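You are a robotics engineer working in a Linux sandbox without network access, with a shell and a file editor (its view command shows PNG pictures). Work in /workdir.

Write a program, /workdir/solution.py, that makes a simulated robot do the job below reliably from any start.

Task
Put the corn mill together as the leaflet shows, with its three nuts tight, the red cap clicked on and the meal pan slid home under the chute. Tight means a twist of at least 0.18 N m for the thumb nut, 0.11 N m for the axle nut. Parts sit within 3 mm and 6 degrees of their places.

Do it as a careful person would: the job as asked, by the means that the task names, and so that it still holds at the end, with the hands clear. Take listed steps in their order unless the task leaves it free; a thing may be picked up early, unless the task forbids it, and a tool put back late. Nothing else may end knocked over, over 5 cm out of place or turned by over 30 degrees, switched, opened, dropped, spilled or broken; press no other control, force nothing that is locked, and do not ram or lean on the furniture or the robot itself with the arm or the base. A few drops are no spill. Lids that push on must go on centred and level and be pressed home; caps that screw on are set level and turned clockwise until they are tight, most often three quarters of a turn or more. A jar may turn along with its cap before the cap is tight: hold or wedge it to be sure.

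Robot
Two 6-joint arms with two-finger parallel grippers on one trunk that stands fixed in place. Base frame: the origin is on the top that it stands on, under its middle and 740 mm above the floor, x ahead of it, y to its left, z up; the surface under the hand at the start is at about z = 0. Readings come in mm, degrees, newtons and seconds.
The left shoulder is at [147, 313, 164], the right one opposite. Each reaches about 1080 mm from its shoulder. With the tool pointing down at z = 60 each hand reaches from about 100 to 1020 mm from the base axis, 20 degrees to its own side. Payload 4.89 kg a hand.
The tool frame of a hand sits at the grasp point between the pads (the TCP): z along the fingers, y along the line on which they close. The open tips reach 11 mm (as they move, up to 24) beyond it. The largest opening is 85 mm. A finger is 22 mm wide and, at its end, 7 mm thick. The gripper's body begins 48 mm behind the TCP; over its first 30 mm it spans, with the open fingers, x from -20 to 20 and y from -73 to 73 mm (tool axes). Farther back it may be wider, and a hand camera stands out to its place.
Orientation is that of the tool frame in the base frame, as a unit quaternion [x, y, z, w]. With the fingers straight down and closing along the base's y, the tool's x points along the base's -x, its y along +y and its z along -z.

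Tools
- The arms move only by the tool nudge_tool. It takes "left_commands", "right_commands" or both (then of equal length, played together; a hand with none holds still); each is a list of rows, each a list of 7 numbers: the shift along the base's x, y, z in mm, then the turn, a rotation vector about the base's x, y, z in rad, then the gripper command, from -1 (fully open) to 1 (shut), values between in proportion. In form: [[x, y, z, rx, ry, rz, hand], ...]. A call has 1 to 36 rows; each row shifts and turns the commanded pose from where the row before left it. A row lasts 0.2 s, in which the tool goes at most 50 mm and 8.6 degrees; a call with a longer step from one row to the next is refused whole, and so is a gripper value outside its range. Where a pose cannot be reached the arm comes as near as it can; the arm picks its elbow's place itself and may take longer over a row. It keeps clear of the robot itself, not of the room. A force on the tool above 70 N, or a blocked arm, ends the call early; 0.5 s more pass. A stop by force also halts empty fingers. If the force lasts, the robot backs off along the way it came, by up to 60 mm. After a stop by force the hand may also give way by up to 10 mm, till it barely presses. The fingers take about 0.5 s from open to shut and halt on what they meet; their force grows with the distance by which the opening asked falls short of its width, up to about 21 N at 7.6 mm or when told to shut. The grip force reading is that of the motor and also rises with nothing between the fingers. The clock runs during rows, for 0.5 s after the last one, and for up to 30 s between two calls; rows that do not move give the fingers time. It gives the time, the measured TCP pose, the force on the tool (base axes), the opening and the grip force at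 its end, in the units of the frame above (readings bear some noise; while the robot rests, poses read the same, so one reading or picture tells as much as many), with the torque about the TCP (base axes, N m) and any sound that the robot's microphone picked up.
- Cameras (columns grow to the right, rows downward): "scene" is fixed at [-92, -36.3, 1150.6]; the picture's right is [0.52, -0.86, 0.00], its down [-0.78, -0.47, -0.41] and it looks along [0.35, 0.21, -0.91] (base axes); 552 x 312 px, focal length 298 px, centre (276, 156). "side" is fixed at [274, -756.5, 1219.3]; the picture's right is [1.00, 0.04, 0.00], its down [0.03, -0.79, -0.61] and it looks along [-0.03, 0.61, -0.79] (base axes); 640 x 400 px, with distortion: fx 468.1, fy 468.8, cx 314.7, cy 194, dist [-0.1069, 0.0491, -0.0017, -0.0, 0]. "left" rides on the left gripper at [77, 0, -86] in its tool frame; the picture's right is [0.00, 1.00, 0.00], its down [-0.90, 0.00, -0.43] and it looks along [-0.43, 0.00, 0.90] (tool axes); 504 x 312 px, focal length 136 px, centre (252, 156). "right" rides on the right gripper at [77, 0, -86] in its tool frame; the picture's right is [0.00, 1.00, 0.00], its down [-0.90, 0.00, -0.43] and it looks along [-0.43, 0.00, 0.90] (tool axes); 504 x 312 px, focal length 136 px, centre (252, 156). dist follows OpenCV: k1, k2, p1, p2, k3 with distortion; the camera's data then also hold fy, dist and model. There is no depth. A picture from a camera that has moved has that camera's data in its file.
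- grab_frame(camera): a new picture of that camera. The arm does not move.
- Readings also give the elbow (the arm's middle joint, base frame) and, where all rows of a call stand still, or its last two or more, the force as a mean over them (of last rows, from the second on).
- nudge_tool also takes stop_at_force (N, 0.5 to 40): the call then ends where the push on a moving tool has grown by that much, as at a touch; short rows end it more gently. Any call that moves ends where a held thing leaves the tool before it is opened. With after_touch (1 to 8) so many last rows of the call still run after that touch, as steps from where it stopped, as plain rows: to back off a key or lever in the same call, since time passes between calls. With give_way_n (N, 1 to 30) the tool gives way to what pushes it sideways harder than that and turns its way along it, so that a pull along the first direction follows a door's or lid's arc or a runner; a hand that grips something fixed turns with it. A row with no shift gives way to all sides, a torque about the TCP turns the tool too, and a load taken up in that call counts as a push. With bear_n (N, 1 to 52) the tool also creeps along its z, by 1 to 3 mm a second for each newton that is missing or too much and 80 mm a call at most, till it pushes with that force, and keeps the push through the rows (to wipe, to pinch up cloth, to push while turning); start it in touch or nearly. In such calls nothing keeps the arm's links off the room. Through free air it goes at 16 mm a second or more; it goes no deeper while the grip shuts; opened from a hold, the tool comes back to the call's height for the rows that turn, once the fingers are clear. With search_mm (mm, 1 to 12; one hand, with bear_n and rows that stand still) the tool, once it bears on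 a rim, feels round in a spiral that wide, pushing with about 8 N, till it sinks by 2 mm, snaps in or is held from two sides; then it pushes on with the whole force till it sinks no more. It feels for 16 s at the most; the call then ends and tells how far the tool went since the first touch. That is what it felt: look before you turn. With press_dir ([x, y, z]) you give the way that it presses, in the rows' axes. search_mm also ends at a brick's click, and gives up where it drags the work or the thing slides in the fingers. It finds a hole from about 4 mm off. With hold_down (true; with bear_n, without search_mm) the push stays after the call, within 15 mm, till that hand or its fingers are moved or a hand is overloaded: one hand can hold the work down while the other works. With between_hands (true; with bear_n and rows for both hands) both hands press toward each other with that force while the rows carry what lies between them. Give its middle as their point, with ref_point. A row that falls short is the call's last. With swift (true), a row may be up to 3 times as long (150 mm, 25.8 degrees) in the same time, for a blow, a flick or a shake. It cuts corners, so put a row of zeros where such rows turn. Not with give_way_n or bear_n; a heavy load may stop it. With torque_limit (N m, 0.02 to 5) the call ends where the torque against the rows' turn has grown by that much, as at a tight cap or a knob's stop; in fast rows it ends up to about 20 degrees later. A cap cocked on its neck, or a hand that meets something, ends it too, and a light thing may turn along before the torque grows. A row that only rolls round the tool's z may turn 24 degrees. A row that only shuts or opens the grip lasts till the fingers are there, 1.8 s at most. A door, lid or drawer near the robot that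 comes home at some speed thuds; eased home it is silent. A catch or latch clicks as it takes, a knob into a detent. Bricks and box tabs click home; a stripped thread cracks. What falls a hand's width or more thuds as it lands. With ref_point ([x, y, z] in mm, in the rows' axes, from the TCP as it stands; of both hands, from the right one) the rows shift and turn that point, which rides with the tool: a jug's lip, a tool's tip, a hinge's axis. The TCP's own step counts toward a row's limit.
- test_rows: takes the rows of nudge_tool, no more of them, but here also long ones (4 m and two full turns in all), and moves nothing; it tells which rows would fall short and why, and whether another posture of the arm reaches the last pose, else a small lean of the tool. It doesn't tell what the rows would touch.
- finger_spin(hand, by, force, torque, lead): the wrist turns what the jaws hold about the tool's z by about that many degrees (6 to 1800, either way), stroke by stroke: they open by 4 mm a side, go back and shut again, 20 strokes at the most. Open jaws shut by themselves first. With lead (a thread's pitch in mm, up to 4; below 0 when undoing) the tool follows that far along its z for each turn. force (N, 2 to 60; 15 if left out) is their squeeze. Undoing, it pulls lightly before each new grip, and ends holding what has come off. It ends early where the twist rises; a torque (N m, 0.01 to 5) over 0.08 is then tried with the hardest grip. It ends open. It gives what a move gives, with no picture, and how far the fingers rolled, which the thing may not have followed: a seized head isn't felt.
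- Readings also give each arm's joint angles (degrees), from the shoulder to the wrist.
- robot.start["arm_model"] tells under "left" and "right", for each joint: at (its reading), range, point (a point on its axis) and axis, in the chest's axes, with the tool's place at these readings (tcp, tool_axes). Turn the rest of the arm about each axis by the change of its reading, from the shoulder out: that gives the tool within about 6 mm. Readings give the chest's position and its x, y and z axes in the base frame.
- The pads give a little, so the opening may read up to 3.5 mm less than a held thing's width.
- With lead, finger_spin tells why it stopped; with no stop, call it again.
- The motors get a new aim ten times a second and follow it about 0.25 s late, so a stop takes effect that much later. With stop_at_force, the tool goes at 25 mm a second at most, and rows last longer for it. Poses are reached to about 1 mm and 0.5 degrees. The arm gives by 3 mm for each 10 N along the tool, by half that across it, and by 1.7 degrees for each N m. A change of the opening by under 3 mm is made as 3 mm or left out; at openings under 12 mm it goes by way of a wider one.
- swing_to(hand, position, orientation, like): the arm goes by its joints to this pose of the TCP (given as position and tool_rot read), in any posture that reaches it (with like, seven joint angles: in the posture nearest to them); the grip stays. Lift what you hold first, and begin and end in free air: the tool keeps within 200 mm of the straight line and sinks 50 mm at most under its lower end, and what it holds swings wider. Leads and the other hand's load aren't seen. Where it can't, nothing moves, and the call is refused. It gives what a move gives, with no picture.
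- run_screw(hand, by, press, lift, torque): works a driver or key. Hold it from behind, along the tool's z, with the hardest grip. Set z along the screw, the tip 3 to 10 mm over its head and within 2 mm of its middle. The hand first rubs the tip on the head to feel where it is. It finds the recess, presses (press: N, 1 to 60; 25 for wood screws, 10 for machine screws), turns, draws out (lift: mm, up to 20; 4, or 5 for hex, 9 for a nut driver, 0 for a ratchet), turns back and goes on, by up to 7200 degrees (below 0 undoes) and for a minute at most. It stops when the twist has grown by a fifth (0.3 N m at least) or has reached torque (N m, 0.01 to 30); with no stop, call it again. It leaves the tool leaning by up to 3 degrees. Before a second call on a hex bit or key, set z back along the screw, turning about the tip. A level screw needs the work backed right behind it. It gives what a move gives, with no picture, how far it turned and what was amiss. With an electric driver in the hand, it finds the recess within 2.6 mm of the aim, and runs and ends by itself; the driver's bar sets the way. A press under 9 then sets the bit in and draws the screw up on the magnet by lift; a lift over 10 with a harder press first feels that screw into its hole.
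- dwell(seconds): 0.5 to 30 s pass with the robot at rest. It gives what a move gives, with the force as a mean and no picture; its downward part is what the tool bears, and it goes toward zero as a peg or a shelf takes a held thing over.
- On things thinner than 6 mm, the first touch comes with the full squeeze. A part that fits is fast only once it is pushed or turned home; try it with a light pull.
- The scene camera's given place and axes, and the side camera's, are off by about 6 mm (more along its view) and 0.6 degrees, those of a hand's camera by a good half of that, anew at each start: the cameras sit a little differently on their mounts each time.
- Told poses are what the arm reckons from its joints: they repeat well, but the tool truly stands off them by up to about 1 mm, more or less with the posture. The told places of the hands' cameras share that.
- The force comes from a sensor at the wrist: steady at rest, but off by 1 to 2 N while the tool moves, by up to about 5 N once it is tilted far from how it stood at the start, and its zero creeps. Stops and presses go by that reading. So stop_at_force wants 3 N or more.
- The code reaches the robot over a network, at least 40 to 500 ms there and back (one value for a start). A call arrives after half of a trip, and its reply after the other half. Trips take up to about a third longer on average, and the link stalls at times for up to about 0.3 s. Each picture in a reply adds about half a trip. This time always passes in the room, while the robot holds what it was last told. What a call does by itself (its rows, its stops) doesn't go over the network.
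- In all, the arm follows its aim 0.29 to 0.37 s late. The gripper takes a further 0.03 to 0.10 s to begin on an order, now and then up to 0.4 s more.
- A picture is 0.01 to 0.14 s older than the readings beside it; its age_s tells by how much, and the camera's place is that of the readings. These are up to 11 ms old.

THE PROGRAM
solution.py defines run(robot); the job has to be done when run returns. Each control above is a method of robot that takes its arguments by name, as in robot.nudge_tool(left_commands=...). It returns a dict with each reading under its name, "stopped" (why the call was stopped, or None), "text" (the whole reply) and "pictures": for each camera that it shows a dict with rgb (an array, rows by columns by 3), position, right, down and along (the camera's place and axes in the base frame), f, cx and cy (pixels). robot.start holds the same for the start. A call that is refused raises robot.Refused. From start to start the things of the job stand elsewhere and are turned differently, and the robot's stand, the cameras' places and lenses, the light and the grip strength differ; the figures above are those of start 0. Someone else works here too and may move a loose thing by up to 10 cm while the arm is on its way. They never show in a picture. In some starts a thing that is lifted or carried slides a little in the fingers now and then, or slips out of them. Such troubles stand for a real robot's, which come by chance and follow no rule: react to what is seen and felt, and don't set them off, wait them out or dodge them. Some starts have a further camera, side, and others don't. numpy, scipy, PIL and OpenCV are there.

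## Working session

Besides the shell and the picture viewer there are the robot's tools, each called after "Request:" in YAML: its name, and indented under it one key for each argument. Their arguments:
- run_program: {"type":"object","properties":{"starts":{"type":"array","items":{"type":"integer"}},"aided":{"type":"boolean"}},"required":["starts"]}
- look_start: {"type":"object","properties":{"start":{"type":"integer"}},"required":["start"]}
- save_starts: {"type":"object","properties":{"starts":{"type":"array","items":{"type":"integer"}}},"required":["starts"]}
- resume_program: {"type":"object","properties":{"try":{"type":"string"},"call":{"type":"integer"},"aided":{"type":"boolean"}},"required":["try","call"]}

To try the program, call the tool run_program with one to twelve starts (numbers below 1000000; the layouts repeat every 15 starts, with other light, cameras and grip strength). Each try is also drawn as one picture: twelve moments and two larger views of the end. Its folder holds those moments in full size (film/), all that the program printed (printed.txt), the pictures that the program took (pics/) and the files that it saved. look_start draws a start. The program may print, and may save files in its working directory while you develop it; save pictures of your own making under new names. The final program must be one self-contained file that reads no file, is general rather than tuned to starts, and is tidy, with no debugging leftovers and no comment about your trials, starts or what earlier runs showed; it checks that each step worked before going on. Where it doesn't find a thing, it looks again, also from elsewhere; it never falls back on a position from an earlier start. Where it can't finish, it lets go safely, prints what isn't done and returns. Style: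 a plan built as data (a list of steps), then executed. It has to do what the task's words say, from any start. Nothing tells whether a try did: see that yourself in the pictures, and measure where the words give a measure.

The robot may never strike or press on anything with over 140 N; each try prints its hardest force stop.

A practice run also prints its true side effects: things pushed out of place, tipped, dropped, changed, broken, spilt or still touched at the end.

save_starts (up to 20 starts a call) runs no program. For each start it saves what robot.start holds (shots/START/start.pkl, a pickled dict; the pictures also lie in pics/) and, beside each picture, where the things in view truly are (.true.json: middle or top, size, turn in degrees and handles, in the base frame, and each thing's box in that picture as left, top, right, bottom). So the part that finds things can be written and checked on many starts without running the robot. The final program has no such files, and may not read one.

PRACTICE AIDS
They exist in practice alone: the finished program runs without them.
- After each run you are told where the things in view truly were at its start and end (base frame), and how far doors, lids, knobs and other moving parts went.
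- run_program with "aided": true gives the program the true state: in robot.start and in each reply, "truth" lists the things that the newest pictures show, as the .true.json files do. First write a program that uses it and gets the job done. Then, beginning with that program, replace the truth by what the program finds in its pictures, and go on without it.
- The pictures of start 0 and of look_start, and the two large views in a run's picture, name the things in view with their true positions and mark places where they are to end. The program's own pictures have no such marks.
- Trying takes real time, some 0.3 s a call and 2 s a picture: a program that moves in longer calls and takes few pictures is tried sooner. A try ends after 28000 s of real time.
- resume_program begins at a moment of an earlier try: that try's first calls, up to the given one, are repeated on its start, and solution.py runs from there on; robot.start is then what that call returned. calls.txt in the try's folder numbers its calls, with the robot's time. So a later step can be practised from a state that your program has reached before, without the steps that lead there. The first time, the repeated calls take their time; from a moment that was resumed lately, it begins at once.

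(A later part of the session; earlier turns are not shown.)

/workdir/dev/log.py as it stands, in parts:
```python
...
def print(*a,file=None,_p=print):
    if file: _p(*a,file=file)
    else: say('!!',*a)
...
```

Request:
run_program:
  starts: [212,213,214,215,216,217,218,219,220,221]
  aided: false

```text
start 212: the program ran to its end; ended at 1233 s after 581 calls; force stops 0; side effects: none; picture: runs/050_start212/film.png
truly, at the start (base frame, mm): thrust ring middle [79.0, 92.0, 4.0], turned 160.0 degrees; square drive sleeve middle [584.0, 249.0, 50.0], turned 98.0 degrees; cone burr middle [214.0, 437.0, 12.0], turned 10.0 degrees; feed worm middle [427.0, 98.0, 19.0], turned -50.0 degrees; burr ring middle [290.0, 253.0, 6.0], turned -99.0 degrees; corn hopper middle [502.0, -354.0, 28.0], turned 18.0 degrees; stud spacer middle [470.0, -27.0, 4.0], turned 62.0 degrees; stud spacer middle [187.0, 49.0, 4.0], turned -72.0 degrees; spacing collar middle [62.0, 273.0, 8.0], turned -126.0 degrees; mill crank middle [428.0, 299.0, 29.0], turned -94.0 degrees; crank grip middle [203.0, -193.0, 20.0], turned 79.0 degrees; meal pan middle [222.0, -367.0, 16.0], turned 138.0 degrees; thumb nut middle [316.0, -142.0, 8.0], turned -72.0 degrees; thumb nut middle [119.0, -261.0, 8.0], turned -157.0 degrees; grip cap middle [322.0, -206.0, 7.0], turned -51.0 degrees; axle nut middle [123.0, -53.0, 10.0], turned 89.0 degrees
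truly, at the end (base frame, mm): square drive sleeve middle [309.0, -20.0, 121.0], turned 91.0 degrees; cone burr middle [309.0, -20.0, 86.0], turned 4.0 degrees; feed worm middle [310.0, -20.0, 117.0], turned -89.0 degrees; burr ring middle [310.0, -21.0, 86.0], turned -90.0 degrees; corn hopper middle [310.0, -21.0, 120.0], turned 90.0 degrees; stud spacer middle [310.0, -107.0, 101.0], turned -14.0 degrees; spacing collar middle [309.0, -20.0, 144.0], turned -179.0 degrees; mill crank middle [326.0, -20.0, 181.0], turned 0.0 degrees; crank grip middle [409.0, -19.0, 182.0], turned 90.0 degrees; meal pan middle [237.0, -21.0, 26.0], turned -90.0 degrees; thumb nut middle [310.0, -108.0, 112.0], turned -51.0 degrees; thumb nut middle [310.0, 68.0, 112.0], turned 136.0 degrees; grip cap middle [409.0, -19.0, 209.0], turned -37.0 degrees; axle nut middle [310.0, -20.0, 183.0], turned 61.0 degrees; cactus middle [660.0, 800.0, 81.0], turned -50.0 degrees

start 213: the program ran to its end; ended at 1148 s after 630 calls; force stops 0; side effects: none; picture: runs/050_start213/film.png
truly, at the start (base frame, mm): thrust ring middle [239.0, 228.0, 4.0], turned -117.0 degrees; square drive sleeve middle [538.0, 159.0, 50.0], turned 65.0 degrees; cone burr middle [127.0, -49.0, 12.0], turned 47.0 degrees; feed worm middle [498.0, 87.0, 19.0], turned 140.0 degrees; burr ring middle [320.0, 94.0, 6.0], turned 22.0 degrees; corn hopper middle [461.0, -480.0, 28.0], turned -15.0 degrees; stud spacer middle [500.0, -158.0, 4.0], turned -71.0 degrees; stud spacer middle [349.0, -238.0, 4.0], turned -167.0 degrees; spacing collar middle [145.0, 214.0, 8.0], turned -160.0 degrees; mill crank middle [397.0, 339.0, 29.0], turned -168.0 degrees; crank grip middle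 [142.0, -276.0, 20.0], turned 40.0 degrees; meal pan middle [227.0, -521.0, 16.0], turned -111.0 degrees; thumb nut middle [455.0, -264.0, 8.0], turned 172.0 degrees; thumb nut middle [443.0, -120.0, 8.0], turned 85.0 degrees; grip cap middle [322.0, -434.0, 7.0], turned 25.0 degrees; axle nut middle [281.0, -293.0, 10.0], turned 108.0 degrees
truly, at the end (base frame, mm): cone burr middle [310.0, -120.0, 86.0], turned 90.0 degrees; feed worm middle [310.0, -120.0, 117.0], turned 179.0 degrees; burr ring middle [310.0, -120.0, 86.0], turned -90.0 degrees; corn hopper middle [310.0, -119.0, 119.0], turned 91.0 degrees; stud spacer middle [309.0, -31.0, 101.0], turned -130.0 degrees; stud spacer middle [310.0, -208.0, 101.0], turned 119.0 degrees; spacing collar middle [309.0, -120.0, 144.0], turned 180.0 degrees; mill crank middle [326.0, -120.0, 181.0], turned 0.0 degrees; crank grip middle [409.0, -120.0, 182.0], turned 69.0 degrees; meal pan middle [237.0, -120.0, 26.0], turned 90.0 degrees; thumb nut middle [310.0, -208.0, 112.0], turned -110.0 degrees; thumb nut middle [310.0, -32.0, 112.0], turned 22.0 degrees; grip cap middle [409.0, -120.0, 209.0], turned 37.0 degrees; axle nut middle [310.0, -120.0, 183.0], turned 64.0 degrees; cactus middle [660.0, 700.0, 81.0], turned -50.0 degrees
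cone burr: the left arm did not arrive: stopped in row 7 (left hand): the held thing left the tool; the commanded pose is now the measured one
feed worm: the feed worm did not come up with the hand
feed worm: the left arm did not arrive: stopped in row 5 (left hand): the held thing left the tool; the commanded pose is now the measured one
thumb nut: the right arm did not arrive: stopped in row 4 (right hand): the held thing left the tool; the commanded pose is now the measured one
mill crank: the mill crank did not come up with the hand
mill crank: the mill crank did not come up with the hand

start 214: the program ran to its end; ended at 1365 s after 613 calls; force stops 0; side effects: none; picture: runs/050_start214/film.png
truly, at the start (base frame, mm): thrust ring middle [480.0, 17.0, 4.0], turned -143.0 degrees; square drive sleeve middle [381.0, 364.0, 50.0], turned 155.0 degrees; cone burr middle [96.0, 250.0, 12.0], turned 165.0 degrees; feed worm middle [381.0, 208.0, 19.0], turned -122.0 degrees; burr ring middle [172.0, 547.0, 6.0], turned -174.0 degrees; corn hopper middle [442.0, -308.0, 28.0], turned -109.0 degrees; stud spacer middle [280.0, 233.0, 4.0], turned -26.0 degrees; stud spacer middle [415.0, -89.0, 4.0], turned 42.0 degrees; spacing collar middle [326.0, 305.0, 8.0], turned -73.0 degrees; mill crank middle [502.0, 408.0, 29.0], turned 38.0 degrees; crank grip middle [252.0, -121.0, 20.0], turned 177.0 degrees; meal pan middle [331.0, -90.0, 16.0], turned -133.0 degrees; thumb nut middle [453.0, 253.0, 8.0], turned -52.0 degrees; thumb nut middle [145.0, -338.0, 8.0], turned 39.0 degrees; grip cap middle [460.0, -47.0, 7.0], turned -19.0 degrees; axle nut middle [421.0, 22.0, 10.0], turned 108.0 degrees
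truly, at the end (base frame, mm): thrust ring middle [310.0, 80.0, 67.0], turned -131.0 degrees; square drive sleeve middle [309.0, 80.0, 121.0], turned 0.0 degrees; cone burr middle [309.0, 80.0, 86.0], turned 90.0 degrees; feed worm middle [309.0, 80.0, 117.0], turned -90.0 degrees; burr ring middle [309.0, 79.0, 86.0], turned 90.0 degrees; corn hopper middle [311.0, 80.0, 120.0], turned 90.0 degrees; stud spacer middle [310.0, -8.0, 101.0], turned -12.0 degrees; spacing collar middle [309.0, 80.0, 144.0], turned 89.0 degrees; mill crank middle [326.0, 80.0, 181.0], turned 0.0 degrees; crank grip middle [409.0, 79.0, 182.0], turned -152.0 degrees; meal pan middle [237.0, 80.0, 26.0], turned -90.0 degrees; thumb nut middle [310.0, 168.0, 112.0], turned 152.0 degrees; thumb nut middle [310.0, -8.0, 112.0], turned 70.0 degrees; grip cap middle [409.0, 79.0, 209.0], turned -66.0 degrees; axle nut middle [310.0, 80.0, 183.0], turned 153.0 degrees; succulent middle [670.0, -680.0, 53.0], turned -90.0 degrees
cone burr: the cone burr was not gripped
cone burr: something is in the way of the cone burr

start 215: the program ran to its end; ended at 1502 s after 694 calls; force stops 0; side effects: none; picture: runs/050_start215/film.png
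truly, at the start (base frame, mm): thrust ring middle [443.0, 100.0, 4.0], turned 95.0 degrees; square drive sleeve middle [106.0, 49.0, 50.0], turned -101.0 degrees; cone burr middle [378.0, 135.0, 12.0], turned 24.0 degrees; feed worm middle [531.0, 235.0, 19.0], turned -11.0 degrees; burr ring middle [362.0, 240.0, 6.0], turned -1.0 degrees; corn hopper middle [428.0, -421.0, 28.0], turned -110.0 degrees; stud spacer middle [222.0, -159.0, 4.0], turned -109.0 degrees; stud spacer middle [506.0, -97.0, 4.0], turned 112.0 degrees; spacing collar middle [163.0, 328.0, 8.0], turned -37.0 degrees; mill crank middle [298.0, 409.0, 29.0], turned 156.0 degrees; crank grip middle [284.0, -167.0, 20.0], turned -38.0 degrees; meal pan middle [262.0, -403.0, 16.0], turned -34.0 degrees; thumb nut middle [148.0, 116.0, 8.0], turned 117.0 degrees; thumb nut middle [82.0, -157.0, 8.0], turned -60.0 degrees; grip cap middle [330.0, -213.0, 7.0], turned 161.0 degrees; axle nut middle [121.0, -8.0, 10.0], turned -30.0 degrees
truly, at the end (base frame, mm): thrust ring middle [310.0, -20.0, 67.0], turned 153.0 degrees; square drive sleeve middle [310.0, -20.0, 121.0], turned -89.0 degrees; cone burr middle [310.0, -20.0, 86.0], turned 0.0 degrees; feed worm middle [310.0, -20.0, 117.0], turned -90.0 degrees; burr ring middle [310.0, -19.0, 86.0], turned -90.0 degrees; corn hopper middle [311.0, -21.0, 120.0], turned -90.0 degrees; stud spacer middle [310.0, -109.0, 101.0], turned -63.0 degrees; stud spacer middle [310.0, 67.0, 101.0], turned 172.0 degrees; spacing collar middle [309.0, -19.0, 144.0], turned -89.0 degrees; mill crank middle [327.0, -20.0, 181.0], turned 0.0 degrees; crank grip middle [409.0, -20.0, 182.0], turned -43.0 degrees; meal pan middle [237.0, -20.0, 26.0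], turned 90.0 degrees; thumb nut middle [310.0, 68.0, 112.0], turned 24.0 degrees; thumb nut middle [310.0, -108.0, 112.0], turned 113.0 degrees; grip cap middle [410.0, -20.0, 209.0], turned 171.0 degrees; axle nut middle [310.0, -20.0, 183.0], turned -105.0 degrees
meal pan: the meal pan did not come up with the hand
meal pan: the meal pan did not come up with the hand
burr ring: the burr ring did not come up with the hand
corn hopper: the corn hopper did not come up with the hand
thumb nut: the thumb nut was not gripped
spacing collar: the right arm did not arrive: stopped in row 8 (right hand): the held thing left the tool; the commanded pose is now the measured one

start 216: the program ran to its end; ended at 1221 s after 510 calls; force stops 0; side effects: none; picture: runs/050_start216/film.png
truly, at the start (base frame, mm): thrust ring middle [415.0, 115.0, 4.0], turned -153.0 degrees; square drive sleeve middle [437.0, 223.0, 50.0], turned -107.0 degrees; cone burr middle [89.0, 181.0, 12.0], turned 97.0 degrees; feed worm middle [149.0, 290.0, 19.0], turned -174.0 degrees; burr ring middle [325.0, 327.0, 6.0], turned -86.0 degrees; corn hopper middle [387.0, -380.0, 28.0], turned 92.0 degrees; stud spacer middle [29.0, -176.0, 4.0], turned -3.0 degrees; stud spacer middle [466.0, -39.0, 4.0], turned 138.0 degrees; spacing collar middle [469.0, 136.0, 8.0], turned -106.0 degrees; mill crank middle [535.0, 330.0, 29.0], turned 60.0 degrees; crank grip middle [280.0, -261.0, 20.0], turned 42.0 degrees; meal pan middle [177.0, -497.0, 16.0], turned 49.0 degrees; thumb nut middle [60.0, -299.0, 8.0], turned -138.0 degrees; thumb nut middle [372.0, -199.0, 8.0], turned -67.0 degrees; grip cap middle [470.0, -157.0, 7.0], turned 164.0 degrees; axle nut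 middle [260.0, -139.0, 10.0], turned 82.0 degrees
truly, at the end (base frame, mm): thrust ring middle [310.0, -20.0, 67.0], turned -170.0 degrees; square drive sleeve middle [310.0, -20.0, 121.0], turned -180.0 degrees; cone burr middle [310.0, -20.0, 86.0], turned 90.0 degrees; feed worm middle [310.0, -20.0, 117.0], turned -178.0 degrees; burr ring middle [311.0, -19.0, 86.0], turned 90.0 degrees; corn hopper middle [310.0, -21.0, 120.0], turned -89.0 degrees; stud spacer middle [311.0, -107.0, 101.0], turned 27.0 degrees; stud spacer middle [310.0, 67.0, 101.0], turned 153.0 degrees; spacing collar middle [310.0, -20.0, 144.0], turned -180.0 degrees; mill crank middle [327.0, -20.0, 181.0], turned 0.0 degrees; crank grip middle [409.0, -20.0, 182.0], turned 74.0 degrees; meal pan middle [237.0, -20.0, 26.0], turned -90.0 degrees; thumb nut middle [310.0, -108.0, 112.0], turned -96.0 degrees; thumb nut middle [310.0, 68.0, 112.0], turned -132.0 degrees; grip cap middle [410.0, -20.0, 209.0], turned 164.0 degrees; axle nut middle [310.0, -20.0, 183.0], turned 100.0 degrees

start 217: the program ran to its end; ended at 971 s after 482 calls; force stops 0; side effects: none; picture: runs/050_start217/film.png
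truly, at the start (base frame, mm): thrust ring middle [313.0, 11.0, 4.0], turned 72.0 degrees; square drive sleeve middle [202.0, -264.0, 50.0], turned -13.0 degrees; cone burr middle [101.0, 235.0, 12.0], turned 109.0 degrees; feed worm middle [225.0, 203.0, 19.0], turned 47.0 degrees; burr ring middle [334.0, 192.0, 6.0], turned -89.0 degrees; corn hopper middle [407.0, -373.0, 28.0], turned 157.0 degrees; stud spacer middle [308.0, -243.0, 4.0], turned 39.0 degrees; stud spacer middle [487.0, -108.0, 4.0], turned 122.0 degrees; spacing collar middle [202.0, 78.0, 8.0], turned -164.0 degrees; mill crank middle [482.0, 228.0, 29.0], turned -106.0 degrees; crank grip middle [442.0, -24.0, 20.0], turned 178.0 degrees; meal pan middle [322.0, -514.0, 16.0], turned -8.0 degrees; thumb nut middle [176.0, -328.0, 8.0], turned -41.0 degrees; thumb nut middle [169.0, -400.0, 8.0], turned -102.0 degrees; grip cap middle [400.0, -124.0, 7.0], turned -21.0 degrees; axle nut middle [133.0, -9.0, 10.0], turned -101.0 degrees
truly, at the end (base frame, mm): thrust ring middle [309.0, -120.0, 67.0], turned 52.0 degrees; square drive sleeve middle [310.0, -120.0, 121.0], turned 1.0 degrees; cone burr middle [310.0, -120.0, 86.0], turned 90.0 degrees; feed worm middle [310.0, -120.0, 117.0], turned 2.0 degrees; burr ring middle [310.0, -120.0, 86.0], turned -90.0 degrees; corn hopper middle [309.0, -121.0, 120.0], turned -90.0 degrees; stud spacer middle [310.0, -209.0, 101.0], turned 39.0 degrees; stud spacer middle [309.0, -32.0, 101.0], turned 135.0 degrees; spacing collar middle [310.0, -120.0, 144.0], turned -179.0 degrees; mill crank middle [327.0, -121.0, 181.0], turned 0.0 degrees; crank grip middle [442.0, -24.0, 20.0], turned 178.0 degrees; meal pan middle [237.0, -120.0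, 26.0], turned 90.0 degrees; thumb nut middle [310.0, -32.0, 112.0], turned -85.0 degrees; thumb nut middle [310.0, -208.0, 112.0], turned -94.0 degrees; grip cap middle [400.0, -124.0, 7.0], turned -21.0 degrees; axle nut middle [310.0, -120.0, 190.0], turned -90.0 degrees
axle nut: the axle nut is not between the fingers
Not done: axle nut, crank grip, grip cap (the axle nut cannot be reached)

start 218: the program ran to its end; ended at 939 s after 534 calls; force stops 0; side effects: none; picture: runs/050_start218/film.png
truly, at the start (base frame, mm): thrust ring middle [328.0, 237.0, 4.0], turned -96.0 degrees; square drive sleeve middle [269.0, -57.0, 50.0], turned -103.0 degrees; cone burr middle [438.0, 208.0, 12.0], turned -118.0 degrees; feed worm middle [332.0, 597.0, 19.0], turned 103.0 degrees; burr ring middle [266.0, 407.0, 6.0], turned -27.0 degrees; corn hopper middle [368.0, -359.0, 28.0], turned -179.0 degrees; stud spacer middle [422.0, -108.0, 4.0], turned 127.0 degrees; stud spacer middle [140.0, 1.0, 4.0], turned -125.0 degrees; spacing collar middle [212.0, 230.0, 8.0], turned -172.0 degrees; mill crank middle [556.0, 405.0, 29.0], turned -134.0 degrees; crank grip middle [344.0, -48.0, 20.0], turned 74.0 degrees; meal pan middle [150.0, -264.0, 16.0], turned 49.0 degrees; thumb nut middle [146.0, 80.0, 8.0], turned -118.0 degrees; thumb nut middle [350.0, -152.0, 8.0], turned 137.0 degrees; grip cap middle [25.0, -107.0, 7.0], turned 135.0 degrees; axle nut middle [467.0, -18.0, 10.0], turned -79.0 degrees
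truly, at the end (base frame, mm): thrust ring middle [310.0, 80.0, 67.0], turned -96.0 degrees; square drive sleeve middle [310.0, 80.0, 121.0], turned -89.0 degrees; cone burr middle [310.0, 80.0, 86.0], turned -179.0 degrees; feed worm middle [310.0, 80.0, 117.0], turned 91.0 degrees; burr ring middle [310.0, 81.0, 86.0], turned 90.0 degrees; corn hopper middle [310.0, 80.0, 120.0], turned -90.0 degrees; stud spacer middle [310.0, -7.0, 101.0], turned 141.0 degrees; stud spacer middle [310.0, 169.0, 101.0], turned -125.0 degrees; spacing collar middle [309.0, 80.0, 144.0], turned -179.0 degrees; mill crank middle [326.0, 80.0, 181.0], turned 1.0 degrees; crank grip middle [409.0, 80.0, 182.0], turned 89.0 degrees; meal pan middle [237.0, 81.0, 26.0], turned 90.0 degrees; thumb nut middle [310.0, 168.0, 112.0], turned 147.0 degrees; thumb nut middle [310.0, -8.0, 112.0], turned 104.0 degrees; grip cap middle [409.0, 81.0, 209.0], turned 106.0 degrees; axle nut middle [310.0, 80.0, 183.0], turned -91.0 degrees

start 219: the program ran to its end; ended at 1371 s after 711 calls; force stops 0; side effects: none; picture: runs/050_start219/film.png
truly, at the start (base frame, mm): thrust ring middle [421.0, -90.0, 4.0], turned 55.0 degrees; square drive sleeve middle [477.0, -177.0, 50.0], turned -157.0 degrees; cone burr middle [156.0, 338.0, 12.0], turned -103.0 degrees; feed worm middle [185.0, 55.0, 19.0], turned -164.0 degrees; burr ring middle [331.0, 202.0, 6.0], turned -84.0 degrees; corn hopper middle [390.0, -370.0, 28.0], turned -93.0 degrees; stud spacer middle [139.0, -100.0, 4.0], turned -15.0 degrees; stud spacer middle [228.0, -560.0, 4.0], turned -15.0 degrees; spacing collar middle [444.0, 79.0, 8.0], turned 56.0 degrees; mill crank middle [497.0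, 269.0, 29.0], turned -68.0 degrees; crank grip middle [229.0, -375.0, 20.0], turned -12.0 degrees; meal pan middle [491.0, -290.0, 16.0], turned -4.0 degrees; thumb nut middle [415.0, -22.0, 8.0], turned -135.0 degrees; thumb nut middle [192.0, -215.0, 8.0], turned 139.0 degrees; grip cap middle [163.0, -396.0, 7.0], turned 115.0 degrees; axle nut middle [288.0, -324.0, 10.0], turned 43.0 degrees
truly, at the end (base frame, mm): thrust ring middle [310.0, -70.0, 67.0], turned 63.0 degrees; square drive sleeve middle [309.0, -70.0, 121.0], turned -89.0 degrees; cone burr middle [309.0, -70.0, 86.0], turned -88.0 degrees; feed worm middle [309.0, -70.0, 117.0], turned -180.0 degrees; burr ring middle [310.0, -70.0, 86.0], turned -90.0 degrees; corn hopper middle [310.0, -69.0, 120.0], turned 90.0 degrees; stud spacer middle [310.0, 17.0, 101.0], turned -30.0 degrees; stud spacer middle [309.0, -157.0, 101.0], turned -17.0 degrees; spacing collar middle [309.0, -70.0, 144.0], turned 90.0 degrees; mill crank middle [326.0, -70.0, 181.0], turned 0.0 degrees; crank grip middle [409.0, -71.0, 182.0], turned 2.0 degrees; meal pan middle [237.0, -71.0, 26.0], turned -90.0 degrees; thumb nut middle [310.0, 18.0, 112.0], turned 106.0 degrees; thumb nut middle [310.0, -158.0, 112.0], turned -129.0 degrees; grip cap middle [409.0, -71.0, 209.0], turned 159.0 degrees; axle nut middle [310.0, -70.0, 183.0], turned 58.0 degrees
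thumb nut: the thumb nut did not come up with the hand
thumb nut: the thumb nut did not come up with the hand
thumb nut: the thumb nut did not come up with the hand

start 220: the program ran to its end; ended at 1057 s after 506 calls; force stops 0; side effects: none; picture: runs/050_start220/film.png
truly, at the start (base frame, mm): thrust ring middle [359.0, 154.0, 4.0], turned -168.0 degrees; square drive sleeve middle [336.0, 375.0, 50.0], turned 148.0 degrees; cone burr middle [259.0, 158.0, 12.0], turned -77.0 degrees; feed worm middle [516.0, 357.0, 19.0], turned 141.0 degrees; burr ring middle [59.0, 220.0, 6.0], turned -66.0 degrees; corn hopper middle [406.0, -329.0, 28.0], turned -15.0 degrees; stud spacer middle [430.0, 29.0, 4.0], turned 72.0 degrees; stud spacer middle [315.0, -154.0, 4.0], turned -94.0 degrees; spacing collar middle [128.0, -21.0, 8.0], turned 52.0 degrees; mill crank middle [472.0, 171.0, 29.0], turned 82.0 degrees; crank grip middle [383.0, -210.0, 20.0], turned 174.0 degrees; meal pan middle [205.0, -237.0, 16.0], turned -91.0 degrees; thumb nut middle [409.0, -91.0, 8.0], turned -136.0 degrees; thumb nut middle [324.0, -447.0, 8.0], turned -152.0 degrees; grip cap middle [209.0, -356.0, 7.0], turned -12.0 degrees; axle nut middle [256.0, -142.0, 10.0], turned -55.0 degrees
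truly, at the end (base frame, mm): square drive sleeve middle [309.0, -20.0, 121.0], turned 89.0 degrees; cone burr middle [309.0, -20.0, 86.0], turned -91.0 degrees; feed worm middle [309.0, -20.0, 117.0], turned -1.0 degrees; burr ring middle [310.0, -21.0, 86.0], turned -90.0 degrees; corn hopper middle [311.0, -20.0, 120.0], turned 90.0 degrees; stud spacer middle [310.0, 67.0, 101.0], turned 72.0 degrees; stud spacer middle [310.0, -108.0, 101.0], turned -64.0 degrees; spacing collar middle [309.0, -20.0, 144.0], turned -2.0 degrees; mill crank middle [326.0, -20.0, 181.0], turned 0.0 degrees; crank grip middle [409.0, -20.0, 182.0], turned 125.0 degrees; meal pan middle [237.0, -21.0, 26.0], turned 90.0 degrees; thumb nut middle [310.0, 68.0, 112.0], turned 161.0 degrees; thumb nut middle [310.0, -108.0, 112.0], turned -119.0 degrees; grip cap middle [409.0, -19.0, 209.0], turned 8.0 degrees; axle nut middle [310.0, -20.0, 183.0], turned -41.0 degrees; cactus middle [660.0, 800.0, 81.0], turned -50.0 degrees
feed worm: the feed worm did not come up with the hand

start 221: the program ran to its end; ended at 1077 s after 549 calls; force stops 0; side effects: none; picture: runs/050_start221/film.png
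truly, at the start (base frame, mm): thrust ring middle [120.0, 42.0, 4.0], turned 175.0 degrees; square drive sleeve middle [444.0, 106.0, 50.0], turned -129.0 degrees; cone burr middle [276.0, 108.0, 12.0], turned -166.0 degrees; feed worm middle [309.0, 485.0, 19.0], turned 14.0 degrees; burr ring middle [322.0, 271.0, 6.0], turned -83.0 degrees; corn hopper middle [448.0, -380.0, 28.0], turned 127.0 degrees; stud spacer middle [156.0, -124.0, 4.0], turned -80.0 degrees; stud spacer middle [184.0, 42.0, 4.0], turned -86.0 degrees; spacing collar middle [204.0, 201.0, 8.0], turned -5.0 degrees; mill crank middle [507.0, 351.0, 29.0], turned 84.0 degrees; crank grip middle [78.0, -82.0, 20.0], turned 56.0 degrees; meal pan middle [38.0, -181.0, 16.0], turned -129.0 degrees; thumb nut middle [451.0, 17.0, 8.0], turned -109.0 degrees; thumb nut middle [287.0, -469.0, 8.0], turned 58.0 degrees; grip cap middle [253.0, -169.0, 7.0], turned 52.0 degrees; axle nut middle [389.0, -223.0, 10.0], turned -145.0 degrees
truly, at the end (base frame, mm): thrust ring middle [310.0, -20.0, 67.0], turned -159.0 degrees; square drive sleeve middle [309.0, -20.0, 121.0], turned 180.0 degrees; cone burr middle [310.0, -20.0, 86.0], turned 89.0 degrees; feed worm middle [309.0, -20.0, 117.0], turned -92.0 degrees; burr ring middle [309.0, -19.0, 86.0], turned 90.0 degrees; corn hopper middle [310.0, -20.0, 120.0], turned 90.0 degrees; stud spacer middle [310.0, 67.0, 101.0], turned -88.0 degrees; stud spacer middle [311.0, -107.0, 101.0], turned -162.0 degrees; spacing collar middle [309.0, -20.0, 144.0], turned 0.0 degrees; mill crank middle [326.0, -20.0, 181.0], turned 0.0 degrees; crank grip middle [409.0, -19.0, 182.0], turned 76.0 degrees; meal pan middle [237.0, -19.0, 26.0], turned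 -90.0 degrees; thumb nut middle [310.0, 68.0, 112.0], turned 132.0 degrees; thumb nut middle [310.0, -108.0, 112.0], turned 76.0 degrees; grip cap middle [409.0, -19.0, 209.0], turned 67.0 degrees; axle nut middle [310.0, -20.0, 183.0], turned 170.0 degrees
```

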